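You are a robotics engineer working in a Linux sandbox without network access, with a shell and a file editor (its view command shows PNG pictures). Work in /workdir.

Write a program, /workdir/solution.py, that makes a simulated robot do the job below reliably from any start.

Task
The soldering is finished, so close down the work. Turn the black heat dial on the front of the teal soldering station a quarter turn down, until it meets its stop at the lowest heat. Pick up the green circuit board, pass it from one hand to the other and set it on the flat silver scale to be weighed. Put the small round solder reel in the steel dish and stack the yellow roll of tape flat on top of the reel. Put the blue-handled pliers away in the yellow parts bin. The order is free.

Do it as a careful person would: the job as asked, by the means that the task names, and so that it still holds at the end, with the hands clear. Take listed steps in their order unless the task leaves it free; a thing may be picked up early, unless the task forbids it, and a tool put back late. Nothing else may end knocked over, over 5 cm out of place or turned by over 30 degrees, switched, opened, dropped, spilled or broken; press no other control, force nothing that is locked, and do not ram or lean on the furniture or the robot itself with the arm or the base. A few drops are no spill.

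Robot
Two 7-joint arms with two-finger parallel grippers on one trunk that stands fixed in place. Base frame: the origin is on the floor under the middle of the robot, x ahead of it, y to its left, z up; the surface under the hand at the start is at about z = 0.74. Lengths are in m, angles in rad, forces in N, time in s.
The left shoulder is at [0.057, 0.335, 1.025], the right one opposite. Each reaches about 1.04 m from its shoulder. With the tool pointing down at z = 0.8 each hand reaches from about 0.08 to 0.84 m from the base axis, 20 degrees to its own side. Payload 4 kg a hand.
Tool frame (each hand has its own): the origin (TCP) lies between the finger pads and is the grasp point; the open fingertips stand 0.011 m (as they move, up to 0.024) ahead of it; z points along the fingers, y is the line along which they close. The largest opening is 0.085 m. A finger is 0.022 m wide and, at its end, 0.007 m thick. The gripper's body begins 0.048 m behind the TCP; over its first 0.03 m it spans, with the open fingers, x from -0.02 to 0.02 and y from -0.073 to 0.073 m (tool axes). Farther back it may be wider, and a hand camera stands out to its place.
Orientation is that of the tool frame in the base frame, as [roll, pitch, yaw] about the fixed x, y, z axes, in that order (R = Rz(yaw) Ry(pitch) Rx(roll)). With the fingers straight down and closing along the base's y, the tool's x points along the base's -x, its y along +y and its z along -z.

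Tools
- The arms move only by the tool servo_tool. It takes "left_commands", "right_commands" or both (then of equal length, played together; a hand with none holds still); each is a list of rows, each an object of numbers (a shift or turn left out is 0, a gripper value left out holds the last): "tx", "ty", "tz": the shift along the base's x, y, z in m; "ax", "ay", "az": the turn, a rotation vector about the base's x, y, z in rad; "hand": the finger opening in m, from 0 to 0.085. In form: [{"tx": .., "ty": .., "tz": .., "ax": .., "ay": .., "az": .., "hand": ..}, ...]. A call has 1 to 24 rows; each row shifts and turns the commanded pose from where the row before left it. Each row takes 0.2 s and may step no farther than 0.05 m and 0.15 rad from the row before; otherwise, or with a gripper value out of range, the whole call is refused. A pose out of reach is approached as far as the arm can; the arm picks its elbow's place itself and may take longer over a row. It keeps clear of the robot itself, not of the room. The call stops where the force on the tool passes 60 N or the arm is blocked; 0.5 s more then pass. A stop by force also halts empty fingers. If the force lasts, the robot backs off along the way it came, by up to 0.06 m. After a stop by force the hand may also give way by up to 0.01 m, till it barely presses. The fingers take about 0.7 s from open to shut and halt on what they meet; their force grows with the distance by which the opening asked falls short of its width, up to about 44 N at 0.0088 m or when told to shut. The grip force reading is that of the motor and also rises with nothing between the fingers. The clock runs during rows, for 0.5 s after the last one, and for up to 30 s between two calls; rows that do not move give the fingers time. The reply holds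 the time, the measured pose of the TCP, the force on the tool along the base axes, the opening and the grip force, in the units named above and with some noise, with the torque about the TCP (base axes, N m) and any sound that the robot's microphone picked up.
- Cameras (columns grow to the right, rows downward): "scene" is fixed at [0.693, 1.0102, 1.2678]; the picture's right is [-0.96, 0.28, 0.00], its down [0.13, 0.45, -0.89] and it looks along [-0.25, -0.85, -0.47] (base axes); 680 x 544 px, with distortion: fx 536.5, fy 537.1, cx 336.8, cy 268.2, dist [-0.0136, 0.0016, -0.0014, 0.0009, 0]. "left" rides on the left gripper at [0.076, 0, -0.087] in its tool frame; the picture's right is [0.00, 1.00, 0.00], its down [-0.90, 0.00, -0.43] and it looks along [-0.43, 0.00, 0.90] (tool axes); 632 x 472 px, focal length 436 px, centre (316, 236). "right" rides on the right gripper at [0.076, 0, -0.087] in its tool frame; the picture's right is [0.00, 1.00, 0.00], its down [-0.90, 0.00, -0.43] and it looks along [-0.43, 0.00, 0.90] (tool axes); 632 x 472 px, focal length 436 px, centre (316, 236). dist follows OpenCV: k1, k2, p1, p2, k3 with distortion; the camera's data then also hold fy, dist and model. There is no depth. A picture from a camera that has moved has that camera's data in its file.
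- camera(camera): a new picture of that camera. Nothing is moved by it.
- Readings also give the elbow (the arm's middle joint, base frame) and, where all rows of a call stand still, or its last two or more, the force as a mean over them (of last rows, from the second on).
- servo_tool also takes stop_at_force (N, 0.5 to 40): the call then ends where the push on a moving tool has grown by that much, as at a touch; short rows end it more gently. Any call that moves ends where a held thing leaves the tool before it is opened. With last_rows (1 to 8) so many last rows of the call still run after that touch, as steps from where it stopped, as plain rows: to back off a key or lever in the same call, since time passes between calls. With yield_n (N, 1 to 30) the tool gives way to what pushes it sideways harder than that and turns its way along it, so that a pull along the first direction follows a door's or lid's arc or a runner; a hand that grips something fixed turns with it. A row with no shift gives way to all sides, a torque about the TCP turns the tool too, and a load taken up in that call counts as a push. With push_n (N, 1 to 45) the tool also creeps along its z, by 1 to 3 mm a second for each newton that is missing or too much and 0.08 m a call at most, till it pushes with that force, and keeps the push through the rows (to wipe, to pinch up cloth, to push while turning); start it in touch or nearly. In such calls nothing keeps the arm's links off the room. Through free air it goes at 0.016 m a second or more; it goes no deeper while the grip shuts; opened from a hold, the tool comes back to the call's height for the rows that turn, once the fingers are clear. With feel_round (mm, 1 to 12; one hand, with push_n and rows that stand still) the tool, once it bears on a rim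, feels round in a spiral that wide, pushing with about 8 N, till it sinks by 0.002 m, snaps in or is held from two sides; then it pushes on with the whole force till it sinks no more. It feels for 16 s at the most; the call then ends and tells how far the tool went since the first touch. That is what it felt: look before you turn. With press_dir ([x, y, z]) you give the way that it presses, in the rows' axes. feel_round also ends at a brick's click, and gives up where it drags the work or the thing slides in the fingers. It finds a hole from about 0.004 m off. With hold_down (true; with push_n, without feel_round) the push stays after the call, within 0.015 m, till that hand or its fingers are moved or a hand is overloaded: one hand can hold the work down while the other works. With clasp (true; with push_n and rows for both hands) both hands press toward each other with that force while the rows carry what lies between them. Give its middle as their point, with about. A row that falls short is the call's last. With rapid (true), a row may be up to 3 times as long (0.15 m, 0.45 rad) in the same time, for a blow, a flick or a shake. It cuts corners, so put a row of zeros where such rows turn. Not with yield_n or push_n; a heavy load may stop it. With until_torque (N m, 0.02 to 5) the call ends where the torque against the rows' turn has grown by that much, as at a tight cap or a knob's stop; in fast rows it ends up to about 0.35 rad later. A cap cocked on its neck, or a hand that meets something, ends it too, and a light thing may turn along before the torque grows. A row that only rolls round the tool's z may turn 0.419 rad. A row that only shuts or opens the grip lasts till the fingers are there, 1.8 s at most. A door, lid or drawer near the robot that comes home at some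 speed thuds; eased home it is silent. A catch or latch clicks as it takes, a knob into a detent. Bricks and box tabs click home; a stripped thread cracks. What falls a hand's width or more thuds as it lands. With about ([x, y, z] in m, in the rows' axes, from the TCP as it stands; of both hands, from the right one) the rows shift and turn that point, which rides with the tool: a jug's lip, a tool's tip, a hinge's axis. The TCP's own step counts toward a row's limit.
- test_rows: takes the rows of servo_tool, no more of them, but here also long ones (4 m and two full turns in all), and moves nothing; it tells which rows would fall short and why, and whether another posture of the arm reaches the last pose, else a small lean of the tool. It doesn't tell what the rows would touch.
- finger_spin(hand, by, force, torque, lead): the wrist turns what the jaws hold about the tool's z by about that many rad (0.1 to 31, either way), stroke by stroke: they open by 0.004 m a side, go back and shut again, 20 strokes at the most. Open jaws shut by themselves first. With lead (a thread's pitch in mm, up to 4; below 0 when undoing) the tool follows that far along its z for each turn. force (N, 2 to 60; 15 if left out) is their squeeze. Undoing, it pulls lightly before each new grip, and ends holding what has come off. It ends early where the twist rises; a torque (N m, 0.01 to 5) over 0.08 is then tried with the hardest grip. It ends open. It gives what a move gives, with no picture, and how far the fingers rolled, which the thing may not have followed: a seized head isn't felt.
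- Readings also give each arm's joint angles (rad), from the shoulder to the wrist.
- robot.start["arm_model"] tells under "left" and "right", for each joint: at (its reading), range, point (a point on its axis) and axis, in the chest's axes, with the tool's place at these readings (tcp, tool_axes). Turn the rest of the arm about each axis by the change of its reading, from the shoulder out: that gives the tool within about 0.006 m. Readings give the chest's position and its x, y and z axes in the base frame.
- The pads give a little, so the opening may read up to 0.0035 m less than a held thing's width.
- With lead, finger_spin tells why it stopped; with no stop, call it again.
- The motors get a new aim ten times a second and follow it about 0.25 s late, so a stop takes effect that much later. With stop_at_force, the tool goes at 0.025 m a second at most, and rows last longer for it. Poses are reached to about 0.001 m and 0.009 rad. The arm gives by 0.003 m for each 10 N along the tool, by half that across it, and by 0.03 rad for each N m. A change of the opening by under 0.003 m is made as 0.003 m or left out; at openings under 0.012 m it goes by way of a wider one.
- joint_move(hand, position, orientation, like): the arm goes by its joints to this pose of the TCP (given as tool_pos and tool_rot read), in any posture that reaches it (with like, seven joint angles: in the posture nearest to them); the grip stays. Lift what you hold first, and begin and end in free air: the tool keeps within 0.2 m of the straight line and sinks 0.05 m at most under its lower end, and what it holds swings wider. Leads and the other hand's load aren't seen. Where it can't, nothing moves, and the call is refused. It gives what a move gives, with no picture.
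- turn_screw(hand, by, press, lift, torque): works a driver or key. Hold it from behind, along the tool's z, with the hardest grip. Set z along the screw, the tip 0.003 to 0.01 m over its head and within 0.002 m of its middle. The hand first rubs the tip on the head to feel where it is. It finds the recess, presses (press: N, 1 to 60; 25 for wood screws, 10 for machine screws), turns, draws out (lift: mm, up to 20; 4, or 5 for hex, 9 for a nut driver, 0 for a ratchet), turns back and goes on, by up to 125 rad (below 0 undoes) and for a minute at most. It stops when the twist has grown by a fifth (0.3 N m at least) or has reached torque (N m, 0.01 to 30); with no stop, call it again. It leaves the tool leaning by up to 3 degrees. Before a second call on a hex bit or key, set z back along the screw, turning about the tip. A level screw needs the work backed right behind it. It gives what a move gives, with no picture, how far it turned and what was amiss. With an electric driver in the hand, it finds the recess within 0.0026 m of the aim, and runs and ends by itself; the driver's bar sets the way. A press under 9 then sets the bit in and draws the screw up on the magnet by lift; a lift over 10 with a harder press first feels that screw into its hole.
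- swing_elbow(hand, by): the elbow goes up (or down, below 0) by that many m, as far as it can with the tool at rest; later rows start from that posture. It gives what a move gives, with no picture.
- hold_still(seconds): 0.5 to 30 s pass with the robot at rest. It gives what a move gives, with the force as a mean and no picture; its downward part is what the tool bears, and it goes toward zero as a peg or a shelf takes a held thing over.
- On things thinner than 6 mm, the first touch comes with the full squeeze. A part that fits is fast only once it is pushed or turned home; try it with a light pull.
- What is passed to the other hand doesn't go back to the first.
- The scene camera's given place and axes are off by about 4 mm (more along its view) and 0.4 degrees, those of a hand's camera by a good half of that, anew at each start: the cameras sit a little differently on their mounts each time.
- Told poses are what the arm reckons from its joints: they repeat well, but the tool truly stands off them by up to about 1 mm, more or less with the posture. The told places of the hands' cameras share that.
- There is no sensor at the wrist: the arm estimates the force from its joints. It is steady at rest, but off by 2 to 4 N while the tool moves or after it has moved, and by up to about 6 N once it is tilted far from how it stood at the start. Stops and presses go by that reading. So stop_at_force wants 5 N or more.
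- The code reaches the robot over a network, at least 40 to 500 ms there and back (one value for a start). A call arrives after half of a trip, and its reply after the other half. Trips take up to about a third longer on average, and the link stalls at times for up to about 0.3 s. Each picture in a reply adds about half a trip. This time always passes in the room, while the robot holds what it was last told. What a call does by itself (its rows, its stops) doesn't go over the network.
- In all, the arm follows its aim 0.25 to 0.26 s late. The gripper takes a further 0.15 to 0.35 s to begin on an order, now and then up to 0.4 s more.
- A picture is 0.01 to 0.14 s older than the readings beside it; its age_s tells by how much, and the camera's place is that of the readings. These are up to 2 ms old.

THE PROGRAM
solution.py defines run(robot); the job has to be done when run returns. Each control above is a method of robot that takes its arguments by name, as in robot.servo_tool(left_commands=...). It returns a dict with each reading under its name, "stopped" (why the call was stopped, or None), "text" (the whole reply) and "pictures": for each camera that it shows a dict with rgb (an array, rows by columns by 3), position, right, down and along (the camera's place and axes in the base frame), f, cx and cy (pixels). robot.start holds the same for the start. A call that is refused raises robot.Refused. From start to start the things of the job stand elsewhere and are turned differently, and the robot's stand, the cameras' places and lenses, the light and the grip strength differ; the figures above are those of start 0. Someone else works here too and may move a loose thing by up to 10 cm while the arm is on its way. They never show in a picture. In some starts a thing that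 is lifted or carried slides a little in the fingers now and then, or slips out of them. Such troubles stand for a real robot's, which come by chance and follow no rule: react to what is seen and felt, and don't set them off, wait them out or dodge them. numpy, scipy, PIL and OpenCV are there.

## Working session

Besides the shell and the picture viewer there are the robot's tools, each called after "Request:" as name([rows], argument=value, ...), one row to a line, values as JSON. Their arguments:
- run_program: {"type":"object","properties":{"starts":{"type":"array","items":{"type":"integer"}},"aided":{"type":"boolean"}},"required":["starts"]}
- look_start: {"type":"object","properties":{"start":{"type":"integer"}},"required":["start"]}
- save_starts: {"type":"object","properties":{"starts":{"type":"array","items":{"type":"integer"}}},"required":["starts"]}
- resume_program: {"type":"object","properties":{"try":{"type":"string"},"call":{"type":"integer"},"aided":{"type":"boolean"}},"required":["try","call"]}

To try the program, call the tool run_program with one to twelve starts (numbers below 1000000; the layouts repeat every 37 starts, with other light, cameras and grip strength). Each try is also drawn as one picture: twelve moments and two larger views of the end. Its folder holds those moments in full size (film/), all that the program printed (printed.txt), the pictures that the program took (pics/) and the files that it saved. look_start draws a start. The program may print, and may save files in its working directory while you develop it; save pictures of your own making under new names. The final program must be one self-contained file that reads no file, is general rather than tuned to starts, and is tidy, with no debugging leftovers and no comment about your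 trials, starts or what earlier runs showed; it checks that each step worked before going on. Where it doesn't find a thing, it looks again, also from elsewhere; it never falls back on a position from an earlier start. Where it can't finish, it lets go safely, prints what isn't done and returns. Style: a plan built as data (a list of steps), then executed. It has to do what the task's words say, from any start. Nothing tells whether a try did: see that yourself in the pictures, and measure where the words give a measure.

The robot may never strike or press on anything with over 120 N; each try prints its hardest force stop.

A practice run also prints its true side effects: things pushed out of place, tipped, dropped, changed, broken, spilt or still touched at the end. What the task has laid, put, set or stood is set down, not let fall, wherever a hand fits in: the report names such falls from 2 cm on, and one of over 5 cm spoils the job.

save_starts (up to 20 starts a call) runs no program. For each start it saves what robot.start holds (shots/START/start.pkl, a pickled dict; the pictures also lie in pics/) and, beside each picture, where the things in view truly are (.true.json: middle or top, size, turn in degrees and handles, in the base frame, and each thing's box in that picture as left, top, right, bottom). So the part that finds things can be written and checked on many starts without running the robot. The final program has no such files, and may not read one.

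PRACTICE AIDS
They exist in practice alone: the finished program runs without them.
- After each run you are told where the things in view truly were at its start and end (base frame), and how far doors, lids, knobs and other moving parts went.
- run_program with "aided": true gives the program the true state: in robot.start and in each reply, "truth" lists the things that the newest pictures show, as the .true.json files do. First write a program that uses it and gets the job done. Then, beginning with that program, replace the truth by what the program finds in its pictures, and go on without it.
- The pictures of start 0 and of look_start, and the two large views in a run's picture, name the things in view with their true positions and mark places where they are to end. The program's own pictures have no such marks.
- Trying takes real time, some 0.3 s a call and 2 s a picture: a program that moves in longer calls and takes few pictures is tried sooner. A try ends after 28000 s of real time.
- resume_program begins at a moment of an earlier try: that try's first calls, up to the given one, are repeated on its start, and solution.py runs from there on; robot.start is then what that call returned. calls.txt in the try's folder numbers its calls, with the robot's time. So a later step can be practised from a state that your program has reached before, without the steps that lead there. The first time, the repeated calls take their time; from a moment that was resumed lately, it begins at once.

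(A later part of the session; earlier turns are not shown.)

View /workdir/dev/a.png

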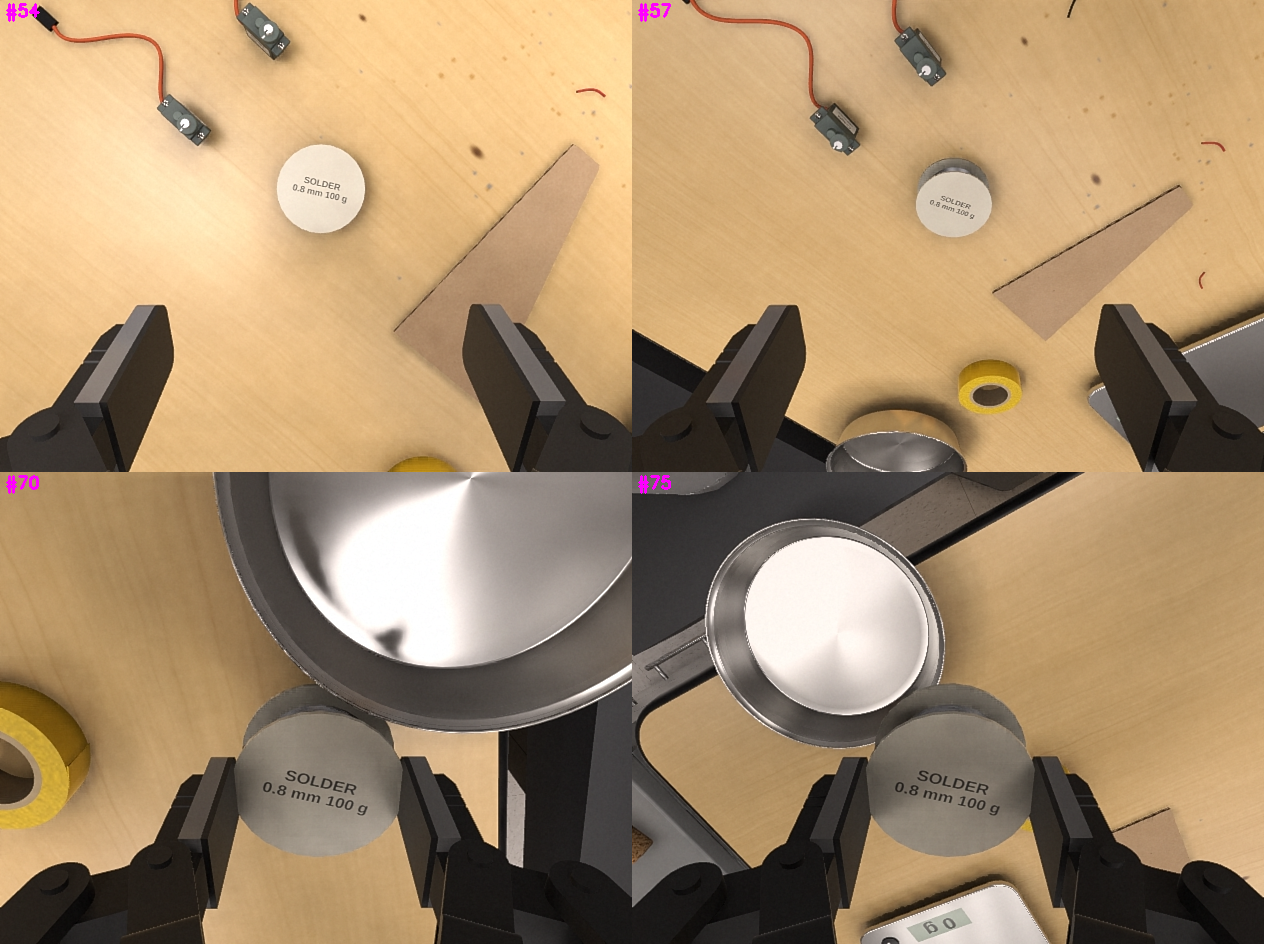

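```bash
cd /workdir/dev; cat p1_head.py p2_shapes.py
```

```text
"""Close down a soldering bench with two arms.

The things are found in the hand cameras by fitting their shapes to colour and edges. Every step
of PLAN is carried out, checked by a fresh look, and tried again if the check fails.
"""
from collections import deque
from contextlib import suppress
from dataclasses import dataclass, replace
from enum import Enum, auto
from functools import lru_cache, partial
from itertools import product
from typing import Callable, NamedTuple

import cv2
import numpy as np
from scipy.spatial import KDTree
from scipy.spatial.transform import Rotation

BENCH = 0.74
X, Y, UP = np.eye(3)
MIRROR = np.array([1, -1, 1])
FULLY_OPEN = 0.085
deg = np.radians


class Trouble(Exception):
    """Something did not go as planned; the step may be tried again."""


class OutOfReach(Trouble):
    """An arm cannot get to a pose."""


class Dropped(Trouble):
    def __init__(self, thing, where):
        super().__init__(f"the {thing.name} slipped out of the fingers")
        self.thing, self.where = thing, where


class OnEdge(Trouble):
    def __init__(self, thing, standing):
        super().__init__(f"the {thing.name} stands on its edge")
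        self.thing, self.standing = thing, standing


# ------------------------------------------------------------------------------------- geometry

def turn(vector):
    return Rotation.from_rotvec(vector).as_matrix()


def heading(angle):
    return np.array([np.cos(angle), np.sin(angle), 0.0])


def bearing(vector):
    return float(np.arctan2(vector[1], vector[0]))


def wrap(angle, period=2 * np.pi):
    return (angle + period / 2) % period - period / 2


def apart(a, b):
    """Horizontal distance."""
    return np.hypot(a[..., 0] - b[..., 0], a[..., 1] - b[..., 1])


def ramp(value, zero, one):
    return np.clip((value - zero) / (one - zero), 0.0, 1.0)


def steps(limit, step):
    """Evenly spaced values from -limit to limit, zero among them."""
    count = int(round(limit / step))
    return np.arange(-count, count + 1) * step


class Frame(NamedTuple):
    """A rigid pose, or a batch of them along the first axis."""
    pos: np.ndarray
    rot: np.ndarray

    def place(self, points):
        return points @ np.swapaxes(self.rot, -1, -2) + self.pos[..., None, :]

    def local(self, points):
        return (points - self.pos) @ self.rot

    def carry(self, other):
        return Frame(self.pos + self.rot @ other.pos, self.rot @ other.rot)

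    def relative(self, other):
        return Frame(self.local(other.pos), self.rot.T @ other.rot)

    def nudged(self, twists, pivot):
        """Shifted by twists[..., :3] and turned by twists[..., 3:] about the pivot."""
        spin = turn(twists[..., 3:])
        return Frame(pivot + spin @ (self.pos - pivot) + twists[..., :3], spin @ self.rot)

    def pick(self, index):
        return Frame(self.pos[index], self.rot[index])

    @property
    def yaw(self):
        return bearing(self.rot[:, 0])

    @property
    def slant(self):
        return float(np.arccos(np.clip(self.rot[2, 2], -1, 1)))


def upright(pos, yaw=0.0):
    return Frame(np.array(pos, float), turn(yaw * UP))


def shifts(*axes):
    return np.array([np.r_[axis, 0, 0, 0] for axis in axes]).reshape(-1, 6)


def turns(*axes):
    return np.array([np.r_[0, 0, 0, axis] for axis in axes]).reshape(-1, 6)


def box(xs, ys, zs):
    return np.array(list(product(xs, ys, zs)), float)


# ------------------------------------------------------------------------ shapes of the things
# A thing's frame lies in the middle of its underside, with x along its length.

def circle(radius, height, count=48):
    angle = np.linspace(0, 2 * np.pi, count + 1)
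    return np.c_[radius * np.cos(angle), radius * np.sin(angle), np.full(count + 1, height)]


def loop(corners, spacing):
    """A closed line through the corners, with points about this far apart."""
    corners = np.array(corners, float)
    pieces = [np.linspace(a, b, max(1, round(np.linalg.norm(b - a) / spacing)), endpoint=False)
              for a, b in zip(corners, np.roll(corners, -1, 0))]
    return np.vstack(pieces + [corners[:1]])


def rectangle(length, width, height, spacing, bevel=0.0):
    x, y = length / 2, width / 2
    half = [(x, bevel - y), (x, y - bevel), (x - bevel, y), (bevel - x, y)] if bevel else [
        (x, -y), (x, y)]
    return loop([(s * a, s * b, height) for s in (1, -1) for a, b in half], spacing)


@dataclass(frozen=True, eq=False)
class Thing:
    """What a thing looks like. Its lines run with its colour on their left."""
    name: str
    tint: str
    lines: tuple
    height: float
    margin: float               # how far beside its lines the colour is tested
    period: float = 0.0         # the turn after which it looks the same; 0 if it is round
    solid: bool = False         # its sides have its colour too
    patches: tuple = ()         # (tint, points) that it also shows
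    width: float = 0.0          # between the fingers that hold it
    forms: tuple = ()           # other shapes that it can take
    fill: float = 0.3           # the least share of a ring around its middle that has its colour

    def __post_init__(self):
        ends = np.concatenate([np.stack([line[:-1], line[1:]], 1) for line in self.lines])
        edge = ends.mean(1)
        along = ends[:, 1] - ends[:, 0]
        outward = np.cross(along, UP)
        outward /= np.linalg.norm(outward, axis=1, keepdims=True)
        body = np.vstack([edge] + [points for _, points in self.patches])
        body = np.vstack([body, body * [1, 1, 0]])
        vars(self).update(ends=ends, edge=edge, outward=outward, body=body,
                          radius=float(np.hypot(*body[:, :2].T).max()))


def pliers(spread, forms=()):
    """The pliers with their two halves turned apart about the rivet by this angle."""
    profile = [(-0.086, 0.0160, 0.0250), (-0.076, 0.0143, 0.0269), (-0.052, 0.0147, 0.0274),
               (-0.028, 0.0134, 0.0266), (-0.010, 0.0110, 0.0248), (0.008, 0.0063, 0.0235),
               (0.016, 0.0085, 0.0210)]
    corners = [(x, inner, 0.008) for x, inner, _ in profile]
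    corners += [(x, outer, 0.008) for x, _, outer in profile[::-1]]
    half = upright(np.zeros(3)).nudged(-spread / 2 * turns(UP)[0], 0.047 * X)
    handle = half.place(loop(corners, 0.009))
    jaw = half.place(box(np.linspace(0.04, 0.084, 5), (-0.005,), (0.012,)))
    return Thing("pliers", "blue", (handle, handle[::-1] * MIRROR), 0.016, 0.005, 2 * np.pi,
                 patches=(("metal", np.vstack([jaw, jaw * MIRROR])),),
                 width=0.051 + 0.06 * spread, forms=forms, fill=0.04)


def on_edge(thing, tint, tint_beyond):
    """A round thing that stands on its edge, with x along its axis: the tops of its two rims."""
    angle = np.linspace(-1, 1, 13)
    ridge = thing.radius * (UP + np.outer(np.sin(angle), Y) + np.outer(np.cos(angle), UP))
    rim, end = ridge + 0.0092 * X, thing.radius + 0.005
    beyond = box((-0.004, 0.004), (-end, end), (thing.radius,))
    return Thing(thing.name, tint, (rim, rim * [-1, -1, 1]), thing.width, 0.0025, np.pi, True,
                 ((tint, ridge * 0.85), (tint_beyond, beyond)), width=thing.height, fill=0.1)


BIN_HEIGHT, BIN_FLOOR = 0.11, 0.003
BIN_RIM = [(-0.1145, -0.0745, 0.11), (0.055, -0.0745, 0.11), (0.1145, -0.0745, 0.05),
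           (0.1145, 0.0745, 0.05), (0.055, 0.0745, 0.11), (-0.1145, 0.0745, 0.11)]
DISH_FLOOR = 0.014
BOARD_LENGTH, PCB_LEVEL = 0.07, 0.0095

REEL = Thing("solder reel", "grey", (circle(0.026, 0.022),), 0.022, 0.004, width=0.052,
             patches=(("grey", circle(0.012, 0.022, 8)),))
TAPE = Thing("roll of tape", "yellow", (circle(0.031, 0.019, 40), circle(0.0203, 0.019, 24)[::-1]),
             0.019, 0.004, solid=True, width=0.062, fill=0.1,
             patches=(("plain", circle(0.0175, 0.019, 12)),))
BOARD = Thing("circuit board", "green", (rectangle(BOARD_LENGTH, 0.05, PCB_LEVEL, 0.004),), 0.023,
              0.004, np.pi, width=0.05)
PLIERS = pliers(0.0, tuple(pliers(spread) for spread in deg(np.arange(2, 37, 2))))
DISH = Thing("steel dish", "steel", (circle(0.075, 0.042, 72),), 0.042, 0.007,
             patches=(("grey", np.vstack([circle(r, DISH_FLOOR, 12) for r in (0.04, 0.055)])),))
BIN = Thing("parts bin", "yellow", (loop(BIN_RIM, 0.01),), BIN_HEIGHT, 0.008, 2 * np.pi, True,
            patches=(("yellow", rectangle(0.22, 0.14, 0.03, 0.03)),))
SCALE = Thing("scale", "grey", (rectangle(0.218, 0.168, 0.018, 0.01, 0.014),), 0.018, 0.008, np.pi,
              patches=(("grey", rectangle(0.13, 0.1, 0.018, 0.03)),))
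STATION = Thing("soldering station", "teal", (rectangle(0.12, 0.108, 0.09, 0.008),), 0.092, 0.007,
                np.pi, True, patches=(("teal", rectangle(0.06, 0.09, 0.092, 0.02)),))
THINGS = (REEL, TAPE, BOARD, PLIERS, DISH, BIN, SCALE, STATION)
ON_EDGE = {REEL: on_edge(REEL, "groove", "no groove"), TAPE: on_edge(TAPE, "yellow", "plain")}
WALL_SLOPES = {DISH: 0.4, BIN: 0.0}


# ----------------------------------------------------------------- shape of a hand (tool frame)

def tip_reach(opening):
    """How far the fingertips stand ahead of the TCP; they swing forward as they close."""
    return np.sqrt(0.0575 ** 2 - (opening / 2 - 0.0057) ** 2) - 0.033


def finger_parts(opening):
    """Corners of the convex parts of both fingers."""
    gap, tip = opening / 2, tip_reach(opening)
    knuckle = 0.063 + 0.12 * opening
    links = [(gap - 0.001, tip - 0.038), (gap + 0.033, tip - 0.046), (knuckle, -0.074),
             (knuckle, -0.084), (0.01, -0.084)]
    parts = [box((-0.011, 0.011), (gap, gap + 0.0075), (tip, tip - 0.04)),
             box((-0.011, 0.011), (gap, gap + 0.0145), (tip - 0.007, tip - 0.04)),
             np.array([(x, y, z) for x in (-0.019, 0.019) for y, z in links])]
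    return parts + [part * MIRROR for part in parts]


HAND_BODY = np.vstack([
    box((0.064, 0.082, 0.1), (-0.017, 0.017), (-0.083, -0.116)),        # camera
    box((-0.054,), (-0.02, 0.02), (-0.084, -0.121)),                    # box opposite it
    box((0.082,), (-0.048, 0, 0.048), (-0.135, -0.172)),                # wrist module
    *[circle(0.042, z, 8) for z in (-0.1, -0.15, -0.2, -0.25, -0.31)]])


def pad_edges():
    """Edges of the open finger pads that stand out against the bench."""
    gap, tip = FULLY_OPEN / 2, tip_reach(FULLY_OPEN)
    lines = [np.linspace(a, b, 9) for a, b in (
        ((0.0092, gap + 0.006, tip - 0.0008), (0.0092, gap + 0.001, tip - 0.0008)),
        ((0.006, gap, tip), (-0.006, gap, tip)),
        ((-0.0108, gap, tip - 0.007), (-0.0108, gap, tip - 0.028)))]
    lines += [line[::-1] * MIRROR for line in lines]
    return np.concatenate([np.stack([line[:-1], line[1:]], 1) for line in lines])
```

```bash
cd /workdir/dev; cat p4_arm.py p5_bench.py
```

```text
# ----------------------------------------------------------------------------------------- arms

WRIST_LENGTH = 0.3095           # from the wrist's middle to the TCP
STRETCH = (0.254, 0.726)        # usable distances from shoulder to wrist
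UPPER_ARM, FOREARM = 0.421, 0.314
WRIST_BIAS = 0.35               # the wrist's roll that comes from the elbow standing outward
PARKING = np.array([0.42, 0.6, 1.1])
EASY_JOINTS = [-0.9, 0.4, -0.4, 1.4, 0.15, 1.4, 0.0]
TRAVEL_HEIGHT = 0.94
FINGER_ROOM = 0.0145            # how far beyond a thing's width the fingers open
SQUEEZE = 0.012                 # how far under a thing's width the fingers are told to close


@dataclass(frozen=True, eq=False)
class Pose:
    """A pose of the TCP. With no tilt or roll the fingers point down.

    yaw is the bearing of the camera's side and counts whole turns of the wrist;
    tilt swings the fingers toward that side, roll swings them along their closing line.
    """
    pos: np.ndarray
    yaw: float
    tilt: float = 0.0
    roll: float = 0.0

    @property
    def frame(self):
        angles = [self.yaw, -self.tilt, np.pi + self.roll]
        return Frame(self.pos, Rotation.from_euler("ZYX", angles).as_matrix())

    def shifted(self, shift):
        return replace(self, pos=self.pos + shift)

    def at_height(self, height):
        return self.shifted((height - self.pos[2]) * UP)

    def toward(self, other, share):
        pairs = zip(vars(self).values(), vars(other).values())
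        return Pose(*(a + (b - a) * share for a, b in pairs))

    def turn_to(self, other):
        return abs(other.yaw - self.yaw) + np.hypot(other.tilt - self.tilt, other.roll - self.roll)


def lean(up):
    """Tilt and roll of a tool in whose axes this vector points up."""
    return float(np.arcsin(np.clip(up[0], -1, 1))), float(np.arctan2(-up[1], -up[2]))


def pose_of(frame, yaw=0.0):
    """The pose of a tool frame, counting whole turns so as to come nearest to this yaw."""
    return Pose(frame.pos, yaw + wrap(frame.yaw - yaw), *lean(frame.rot[2]))


def tool_with(point, at, yaw, tilt=0.0, roll=0.0):
    """The pose in which a point of the tool frame lies at a place."""
    pose = Pose(np.array(at, float), yaw, tilt, roll)
    return pose.shifted(-pose.frame.rot @ point)


class Link:
    """The robot and its newest readings."""

    def __init__(self, robot):
        self.robot, self.readings = robot, robot.start

    def call(self, tool, **arguments):
        try:
            reply = getattr(self.robot, tool)(**arguments)
        except self.robot.Refused as refusal:
            raise Trouble(f"{tool} was refused: {refusal}") from refusal
        if "left_tool_pos" in reply:
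            self.readings = reply
        return reply


class Arm:
    def __init__(self, link, name, side):
        self.link, self.name, self.side = link, name, side
        start = link.robot.start
        self.shoulder = np.add(start["chest position"], start["arm_model"][name]["point"][1])
        self.yaw = self.yaw_by_joints()
        self.mount = np.zeros(3)    # correction of the camera's place, in its own axes
        self.wood = None            # the bench's colour in its camera
        self.load = None            # the thing that it holds, ...
        self.load_width = 0.0       # ... its width between the pads ...
        self.hold = None            # ... and that thing's frame in the tool frame

    def reading(self, key):
        return self.link.readings[f"{self.name}_{key}"]

    def yaw_by_joints(self):
        roll = self.reading("joint angles")[6] + WRIST_BIAS
        return bearing(self.tool.pos - self.shoulder) - self.side * roll

    @property
    def twisted(self):
        """Whether shoulder or wrist have swung over, so that joints may run into their ends."""
        joints = self.reading("joint angles")
        return max(abs(joints[2]), abs(joints[4])) > 1.5 or joints[5] < 0

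    @property
    def parked(self):
        return np.linalg.norm(self.tool.pos - PARKING * [1, self.side, 1]) < 0.02

    @property
    def tool(self):
        rot = Rotation.from_euler("xyz", self.reading("tool_rot")).as_matrix()
        return Frame(np.array(self.reading("tool_pos"), float), rot)

    @property
    def pose(self):
        return pose_of(self.tool, self.yaw)

    @property
    def opening(self):
        return self.reading("grip_width")

    @property
    def carried(self):
        return self.tool.carry(self.hold)

    def to_wrist(self, pose):
        return pose.pos - WRIST_LENGTH * pose.frame.rot[:, 2] - self.shoulder

    def spin(self, pose):
        """How far the wrist is turned from the middle of its range."""
        return pose.yaw - bearing(pose.pos - self.shoulder) + self.side * WRIST_BIAS

    def bend(self, pose):
        """The angle between forearm and tool, with the elbow up."""
        wrist = self.to_wrist(pose)
        stretch = np.linalg.norm(wrist)
        slope = np.arcsin(wrist[2] / stretch) - np.arccos(
            (FOREARM ** 2 + stretch ** 2 - UPPER_ARM ** 2) / (2 * FOREARM * stretch))
        forearm = np.cos(slope) * heading(bearing(wrist)) + np.sin(slope) * UP
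        return np.arccos(forearm @ pose.frame.rot[:, 2])

    def strain(self, pose):
        """0 for an easy pose, more near the arm's limits, infinite beyond them."""
        wrist, spin = self.to_wrist(pose), abs(self.spin(pose))
        stretch = np.linalg.norm(wrist)
        if not (STRETCH[0] <= stretch <= STRETCH[1] and spin < 3.0):
            return np.inf
        elbow_over_shoulder = ramp(np.linalg.norm(wrist - UPPER_ARM * UP), 0.37, 0.3)
        return float(ramp(stretch, 0.69, STRETCH[1]) + ramp(stretch, 0.28, STRETCH[0])
                     + 3 * ramp(spin, 2.1, 3.0) + 3 * ramp(self.bend(pose), deg(108), deg(120))
                     + 0.6 * elbow_over_shoulder)

    def effort(self, pose):
        return self.strain(pose) + 0.1 * self.pose.turn_to(pose)

    def unwound(self, pose):
        """The same pose without whole turns of the wrist."""
        return replace(pose, yaw=pose.yaw - self.spin(pose) + wrap(self.spin(pose)))

    def within_reach(self, pose):
        """The pose, drawn toward or away from the shoulder as far as the arm needs."""
        wrist = self.to_wrist(pose)
        out = np.hypot(*wrist[:2])
        limits = np.sqrt(np.maximum(np.square(STRETCH) - wrist[2] ** 2, 0))
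        return pose.shifted((np.clip(out, *limits) - out) * heading(bearing(wrist)))

    def line(self, start, goal, shift, angle, ease=False):
        """Poses from start to goal, no farther apart than this shift and angle."""
        length = max(np.linalg.norm(goal.pos - start.pos) / shift, start.turn_to(goal) / angle)
        count = max(1, int(np.ceil(length * (1.5 if ease else 1))))
        shares = np.arange(1, count) / count
        shares = shares ** 2 * (3 - 2 * shares) if ease else shares
        return [self.within_reach(start.toward(goal, share)) for share in shares] + [goal]

    def path(self, goals, shift, angle, ease=False):
        poses = [self.pose]
        for goal in goals:
            poses += self.line(poses[-1], goal, shift, angle, ease)
        return poses

    @staticmethod
    def rows(poses):
        frames = [pose.frame for pose in poses]
        moves = [np.r_[b.pos - a.pos, Rotation.from_matrix(b.rot @ a.rot.T).as_rotvec()]
                 for a, b in zip(frames, frames[1:])]
        return [dict(zip(("tx", "ty", "tz", "ax", "ay", "az"), move.tolist())) for move in moves]

    def can_follow(self, goals):
        for coarse in (1, 1.5, 2, 3, 4, 8):
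            rows = self.rows(self.path(goals, 0.1 * coarse, 0.4 * min(coarse, 4)))
            if len(rows) <= 24:
                break
        try:
            reply = self.link.call("test_rows", **{f"{self.name}_commands": rows[:24]})
        except Trouble:
            return False
        return f"{self.name} hand would fall short" not in reply

    def send(self, rows, **options):
        reply = self.link.call("servo_tool", **{f"{self.name}_commands": rows}, **options)
        return reply["stopped"]

    def check_load(self, stopped=None):
        lost = "left the tool" in (stopped or "")
        if self.load and (lost or self.opening < self.load_width - 0.7 * SQUEEZE):
            thing, where, self.load = self.load, self.carried.pos, None
            raise Dropped(thing, where)

    def play(self, poses, opening=None, **options):
        """Run through poses; the reason of an early stop, or None."""
        fine = poses[:1]
        for pose in poses[1:]:
            parts = int(np.linalg.norm(pose.pos - fine[-1].pos) / 0.049) + 1
            fine += [fine[-1].toward(pose, (k + 1) / parts) for k in range(parts)]
        rows = self.rows(fine)
        if opening is not None:
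            rows[0]["hand"] = float(opening)
        for first in range(0, len(rows), 24):
            stopped = self.send(rows[first:first + 24], **options)
            last = fine[first:first + 25]
            self.yaw = (last[0].yaw + last[-1].yaw) / 2
            self.yaw = self.pose.yaw
            self.check_load(stopped)
            if stopped:
                return stopped
        return None

    def move(self, *goals, opening=None, pace=1.0):
        gentle = self.load is not None
        shift, angle = (0.035, 0.11) if gentle else (0.045, 0.14)
        stopped = self.play(self.path(goals, pace * shift, angle, gentle), opening)
        goal = goals[-1]
        if not stopped and 0.005 < np.linalg.norm(self.tool.pos - goal.pos) < 0.025:
            stopped = self.play(self.path([goal], pace * shift, angle))
        if stopped:
            raise Trouble(f"the {self.name} arm was stopped: {stopped}")
        if np.linalg.norm(self.tool.pos - goal.pos) > 0.008 or self.pose.turn_to(goal) > 0.08:
            raise OutOfReach(f"the {self.name} arm does not reach its place")

    def creep(self, goal, near, force=7.0, step=0.004):
        """Go slowly toward the goal till something resists; how far it stays short of the goal.

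        The force reading wavers, so a stop that is not near the goal has to come twice.
        """
        short = np.inf
        for _ in range(4):
            stopped = self.play(self.path([goal], step, 0.03), stop_at_force=force)
            before, short = short, float(np.linalg.norm(goal.pos - self.tool.pos))
            if not stopped or short < near or before - short < 0.003:
                break
        return short

    def set_fingers(self, opening):
        self.send([{"hand": float(np.clip(opening, 0, FULLY_OPEN))}])

    def route(self, goal):
        """Up, across and down: the way of an empty hand."""
        here = self.pose
        if apart(here.pos, goal.pos) < 0.025 and here.turn_to(goal) < 0.3:
            return [goal]
        rise = [here.at_height(TRAVEL_HEIGHT)] * int(here.pos[2] < TRAVEL_HEIGHT - 0.005)
        over = [goal.at_height(TRAVEL_HEIGHT)] * int(goal.pos[2] < TRAVEL_HEIGHT - 0.005)
        return [self.within_reach(pose) for pose in rise + over] + [goal]

    def travel(self, goal, opening=None):
        route = self.route(goal)
        opening = None if self.load else opening
        if opening is not None and self.tool.pos[2] < TRAVEL_HEIGHT - 0.05 and len(route) > 1:
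            self.move(route.pop(0))
        self.move(*route, opening=opening)

    def roam(self, goal):
        """Travel to a pose high above the bench, or as near to it as the arm gets."""
        try:
            self.travel(goal, FULLY_OPEN)
        except OutOfReach:
            if self.tool.pos[2] < min(TRAVEL_HEIGHT, goal.pos[2]) - 0.02:
                raise

    def park(self):
        """Go up and out to the arm's own side, into a posture that leaves all joints room."""
        place = PARKING * [1, self.side, 1]
        level = Pose(place, bearing(place - self.shoulder) - self.side * WRIST_BIAS)
        angles = Rotation.from_matrix(level.frame.rot).as_euler("xyz")
        if not self.parked:
            self.roam(replace(level, yaw=level.yaw + np.clip(self.spin(self.pose), -1.2, 1.2)))
        for _ in range(3):
            if self.load or (self.parked and not self.twisted):
                return
            with suppress(Trouble):     # a way for the joints is not always found at once
                self.link.call("joint_move", hand=self.name, position=place.tolist(),
                               orientation=angles.tolist(), like=EASY_JOINTS)
                self.yaw = self.yaw_by_joints()
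        if not self.parked:
            raise OutOfReach(f"the {self.name} arm does not get out of the way")

    def raw_view(self, reply=None):
        reply = reply or self.link.call("camera", camera=self.name)
        view = View(reply["pictures"][self.name], self.tool, self.wood)
        if self.wood is None:
            self.wood = view.wood
        return view

    def adjust(self, view, opening):
        """Correct the view's camera place and mask the fingers in it."""
        view.camera = Frame(view.camera.pos + view.camera.rot @ self.mount, view.camera.rot)
        for part in finger_parts(opening):
            view.hide(view.tool.place(part), 3)
        return view

    def look(self):
        return self.adjust(self.raw_view(), self.opening)


# ------------------------------------------------------------- what is known of the bench

BENCH_MIDDLE = np.array([0.55, 0.0, BENCH])
BENCH_RADIUS = 0.75
OPEN_SPACE = np.array([0.8, 0.68, np.inf])      # tall things stand beyond these bounds

# Places from which a hand surveys the bench: x, y and yaw toward the arm's own side, z, tilt
LOOKOUTS = ((0.41, 0.14, -180, 1.14, 17), (0.41, 0.42, -130, 1.14, 17), (0.62, 0.22, 0, 1.12, 42))
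MORE_LOOKOUTS = ((0.56, 0.0, 0, 1.1, 20), (0.4, 0.0, -120, 1.05, 20), (0.6, 0.42, 20, 1.1, 25))


@lru_cache
def hand_points(opening):
    """Points all over a hand, in the tool frame."""
    share = np.linspace(0, 1, 5)[:, None, None, None]
    cloud = [(part[:, None] * share + part * (1 - share)).reshape(-1, 3)
             for part in finger_parts(opening)]
    return np.unique(np.round(np.vstack(cloud + [HAND_BODY]) / 0.002), axis=0) * 0.002


def overhang(points):
    """How far the points reach out of the open space over the bench, along each axis."""
    beyond = points - np.clip(points, -OPEN_SPACE, OPEN_SPACE)
    return beyond.max(0) + beyond.min(0)


def outside(thing, frame, points):
    """How far points lie outside a thing's ground plan; negative within it."""
    local = frame.local(points)
    if not thing.period:
        return np.hypot(local[..., 0], local[..., 1]) - thing.radius
    return (abs(local[..., :2]) - abs(thing.body[:, :2]).max(0)).max(-1)


class Bench:
    def __init__(self, robot):
        self.link = Link(robot)
        self.left, self.right = self.arms = Arm(self.link, "left", 1), Arm(self.link, "right", -1)
        self.places = {}        # thing -> its frame when it was last seen
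        self.forms = {}         # thing -> the shape that it had then
        self.survey, self.recent = [], deque(maxlen=6)      # views
        self.misses = []        # tool poses at which a grip went wrong
        self.board_passed = False

    @property
    def free_arms(self):
        return [arm for arm in self.arms if not arm.load]

    def other(self, arm):
        return self.right if arm is self.left else self.left

    def holder(self, thing):
        return next((arm for arm in self.arms if arm.load is thing), None)

    def take_turn(self, arm):
        """Make room for an arm, and undo its twist."""
        if not self.other(arm).load:
            self.other(arm).park()
        if arm.twisted and not arm.load:
            arm.park()

    def within(self, container, points, inset=0.0):
        if container not in self.places or self.holder(container):
            return np.zeros(np.shape(points)[:-1], bool)
        return outside(container, self.places[container], points) < -inset

    def ground(self, thing, spots):
        """The level at which a thing would stand on these spots."""
        level = np.full(spots.shape[:-1], BENCH)
        if thing.width:
            for support, height in ((SCALE, SCALE.height), (DISH, DISH_FLOOR), (BIN, BIN_FLOOR)):
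                level = np.where(self.within(support, spots), BENCH + height, level)
        if thing is TAPE and REEL in self.places:
            top = self.places[REEL].pos[2] + REEL.height
            level = np.where(self.within(REEL, spots), top, level)
        return level

    def clearance(self, points, ignore=(), hollow=False):
        """The least distance from the points to the things whose places are known."""
        least = 1.0
        for thing, frame in self.places.items():
            if thing not in ignore and not self.holder(thing):
                side = outside(thing, frame, points)
                above = points[..., 2] - frame.pos[2] - thing.height
                if thing is BIN:        # its front is cut down aslant
                    slanted = (frame.local(points) - BIN_RIM[2]) @ (X + UP) / np.sqrt(2)
                    above = np.maximum(above, slanted)
                gaps = [side]
                if hollow and thing in WALL_SLOPES:     # all points inside will do as well
                    gaps.append(WALL_SLOPES[thing] * above - side - 0.0025)
                least = min(least, np.maximum(gaps, above).reshape(len(gaps), -1).min(1).max())
        return least

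    def clutter(self, points):
        """For each point, whether all views that show it show something other than the bench."""
        taken = np.ones(points.shape[:-1])
        for view in (*self.survey, *self.recent):
            pixels = view.pixels(points)
            bare = view.read(view.clear, pixels) * (1 - view.read(view.tint("clutter"), pixels))
            taken = np.minimum(taken, 1 - bare)
        return taken

    # ---- looking

    def look(self, arm):
        view = arm.look()
        if arm.load:
            self.measure_hold(arm, view)
            view.hide(arm.carried.place(arm.load.body), 6)
        self.recent.append(view)
        return view

    def measure_hold(self, arm, view):
        """See how the thing lies in the fingers; it can only slide and pivot between the pads."""
        thing, tool, believed = arm.load, arm.tool, arm.carried
        closing = tool.rot[:, 1]
        ways = np.vstack([shifts(np.cross(closing, UP), UP), turns(closing)])
        freedom = np.vstack([ways * np.c_[[0.005, 0.005, 0.1]], 0.001 * shifts(closing)])
        if thing.period:
            freedom = np.vstack([freedom, 0.02 * turns(UP)])
        pads = tool.pos + 0.012 * tool.rot[:, 2]
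        twists = box(steps(0.018, 0.003), steps(0.015, 0.003), steps(0.6, 0.1)) @ ways
        sighting = preferring(
            view.best_fit(thing, believed.pick(None), freedom, 0.2),
            lambda: view.best_fit(thing, believed.nudged(twists, pads), freedom, 0.2))
        if sighting:
            arm.hold = tool.relative(sighting.frame)
        return sighting

    def note(self, thing, frame, form=None):
        """Remember where a thing is; unless it clearly does not, it stands on what is under it."""
        self.forms[thing] = form or thing
        known = self.places.get(thing, frame).yaw
        yaw = known + wrap(frame.yaw - known, thing.period) if thing.period else 0.0
        standing = upright([*frame.pos[:2], self.ground(thing, frame.pos)], yaw)
        tumbled = frame.slant > deg(8) or abs(frame.pos[2] - standing.pos[2]) > 0.007
        self.places[thing] = frame if thing.width and tumbled else standing

    def lies_flat(self, thing):
        frame = self.places[thing]
        return frame.slant < deg(8) and abs(frame.pos[2] - self.ground(thing, frame.pos)) < 0.007

    def sight(self, view, thing, radius=0.14):
        """Look for a thing in a view, at and around its last place."""
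        known = self.places[thing]
        sighting = preferring(
            view.best_fit(thing, known.pick(None), sliding(thing), 0.18),
            lambda: view.find(thing, known.pos, radius, partial(self.ground, thing), 0.45))
        if isinstance(view, Stereo):
            sighting = preferring(
                sighting, lambda: view.find_tumbled(thing, known.pos, radius, 0.45))
        if sighting:
            self.note(thing, sighting.frame, sighting.form)
        return sighting

    def scan(self, views, thing):
        """The best sighting of a thing anywhere on the bench; it is noted if it is sure."""
        ground = partial(self.ground, thing)
        sightings = [view.find(thing, BENCH_MIDDLE, BENCH_RADIUS, ground, 0.65) for view in views]
        best = best_of(s for s in sightings if s and s.sure and s.seen > 0.6)
        if best:
            self.note(thing, best.frame, best.form)
        return best or best_of(sightings)

    def go_to_lookout(self, arm, lookout):
        x, y, yaw, z, tilt = lookout
        arm.roam(Pose(np.array([x, y * arm.side, z]), deg(yaw * arm.side), deg(tilt)))

    def first_survey(self):
        raw = {arm: [arm.raw_view(self.link.robot.start)] for arm in self.arms}
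        for lookout, arm in product(LOOKOUTS, self.arms):
            self.go_to_lookout(arm, lookout)
            raw[arm].append(arm.raw_view())
        for arm, views in raw.items():
            arm.mount = mount_error(views)
            self.survey += [arm.adjust(view, FULLY_OPEN) for view in views]
        for thing in THINGS:
            self.scan(self.survey, thing)

    def search(self, thing):
        """Look all over the bench for a thing, and then closely at what might be it."""
        hints = []
        self.places.pop(thing, None)
        for lookouts in (LOOKOUTS, MORE_LOOKOUTS):
            for arm, lookout in product(self.free_arms, lookouts):
                self.take_turn(arm)
                self.go_to_lookout(arm, lookout)
                hint = self.scan([self.look(arm)], thing)
                if thing in self.places:
                    return
                if hint:
                    hints.append(hint)
            for _ in range(2):
                hint = best_of(hints)
                if hint:
                    self.note(thing, hint.frame)
                    if self.examine(thing):
                        return
                    del self.places[thing]
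                    hints = [h for h in hints if apart(h.frame.pos, hint.frame.pos) > 0.06]
        raise Trouble(f"the {thing.name} cannot be found")

    def view_from_above(self, point, distance, best_tilt, swing):
        """Bring a camera to look down at a point; an arm that holds something keeps it level."""
        aim = np.array([0.076, 0, -0.087]) + distance * np.array([-0.33, 0, 0.944])
        hand, options = hand_points(FULLY_OPEN), []
        for arm in [arm for arm in self.arms if arm.load] or self.arms:
            yaws = [arm.pose.yaw + swing, *(bearing(point - arm.shoulder) + steps(2.4, 0.8))]
            tilts = [arm.pose.tilt] if arm.load else deg([20, 5, -10, 35, 50])
            for yaw, tilt in product(yaws, tilts):
                pose = tool_with(aim, point, yaw, tilt)
                excess = overhang(pose.frame.place(hand))
                pose = arm.unwound(pose.shifted(-excess))
                cost = (arm.strain(pose) + 0.2 * abs(pose.yaw - yaws[0]) + 2 * abs(tilt - best_tilt)
                        + 0.3 * apart(point, arm.shoulder) + 12 * np.linalg.norm(excess)
                        + np.linalg.norm(pose.pos - arm.tool.pos))
                options.append((cost, arm, pose))
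        arm, pose = self.choose(options, Arm.route, "a place to look from")
        arm.roam(pose)
        return self.look(arm)

    def choose(self, options, way, what):
        """The cheapest (cost, arm, pose, ...) whose way the arm can follow."""
        for cost, arm, *poses in sorted(options, key=lambda option: option[0])[:30]:
            if np.isfinite(cost):
                self.take_turn(arm)
                if arm.can_follow(way(arm, *poses)):
                    return arm, poses[0]
        raise OutOfReach(f"no arm can reach {what}")

    def examine(self, thing):
        """Look for a thing from two sides of its last place; whether it lies thereabouts."""
        place, views = self.places[thing].pos, []
        for distance, tilt, swing in ((0.25, deg(20), 0.0), (0.29, deg(-10), 0.8)):
            views.append(self.view_from_above(place, distance + thing.radius, tilt, swing))
            if not thing.width and self.sight(views[-1], thing, 0.2):
                return True
        if not thing.width:
            return False
        for support in (SCALE, DISH, BIN):
            if self.within(support, place, -0.03):
                self.sight(views[0], support)
        if any(self.sight(view, thing, 0.2) for view in (Stereo(views), *views[::-1])):
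            return True
        form = ON_EDGE.get(thing)
        standing = form and Stereo(views).find(form, place, 0.2, partial(self.ground, form), 0.6)
        if standing and standing.plausible:
            self.note(thing, standing.frame)
            raise OnEdge(thing, standing.frame)
        return False

    def locate(self, thing):
        if thing not in self.places or not self.examine(thing):
            self.search(thing)

    def place_of(self, thing):
        if thing not in self.places:
            self.search(thing)
        return self.places[thing]
```

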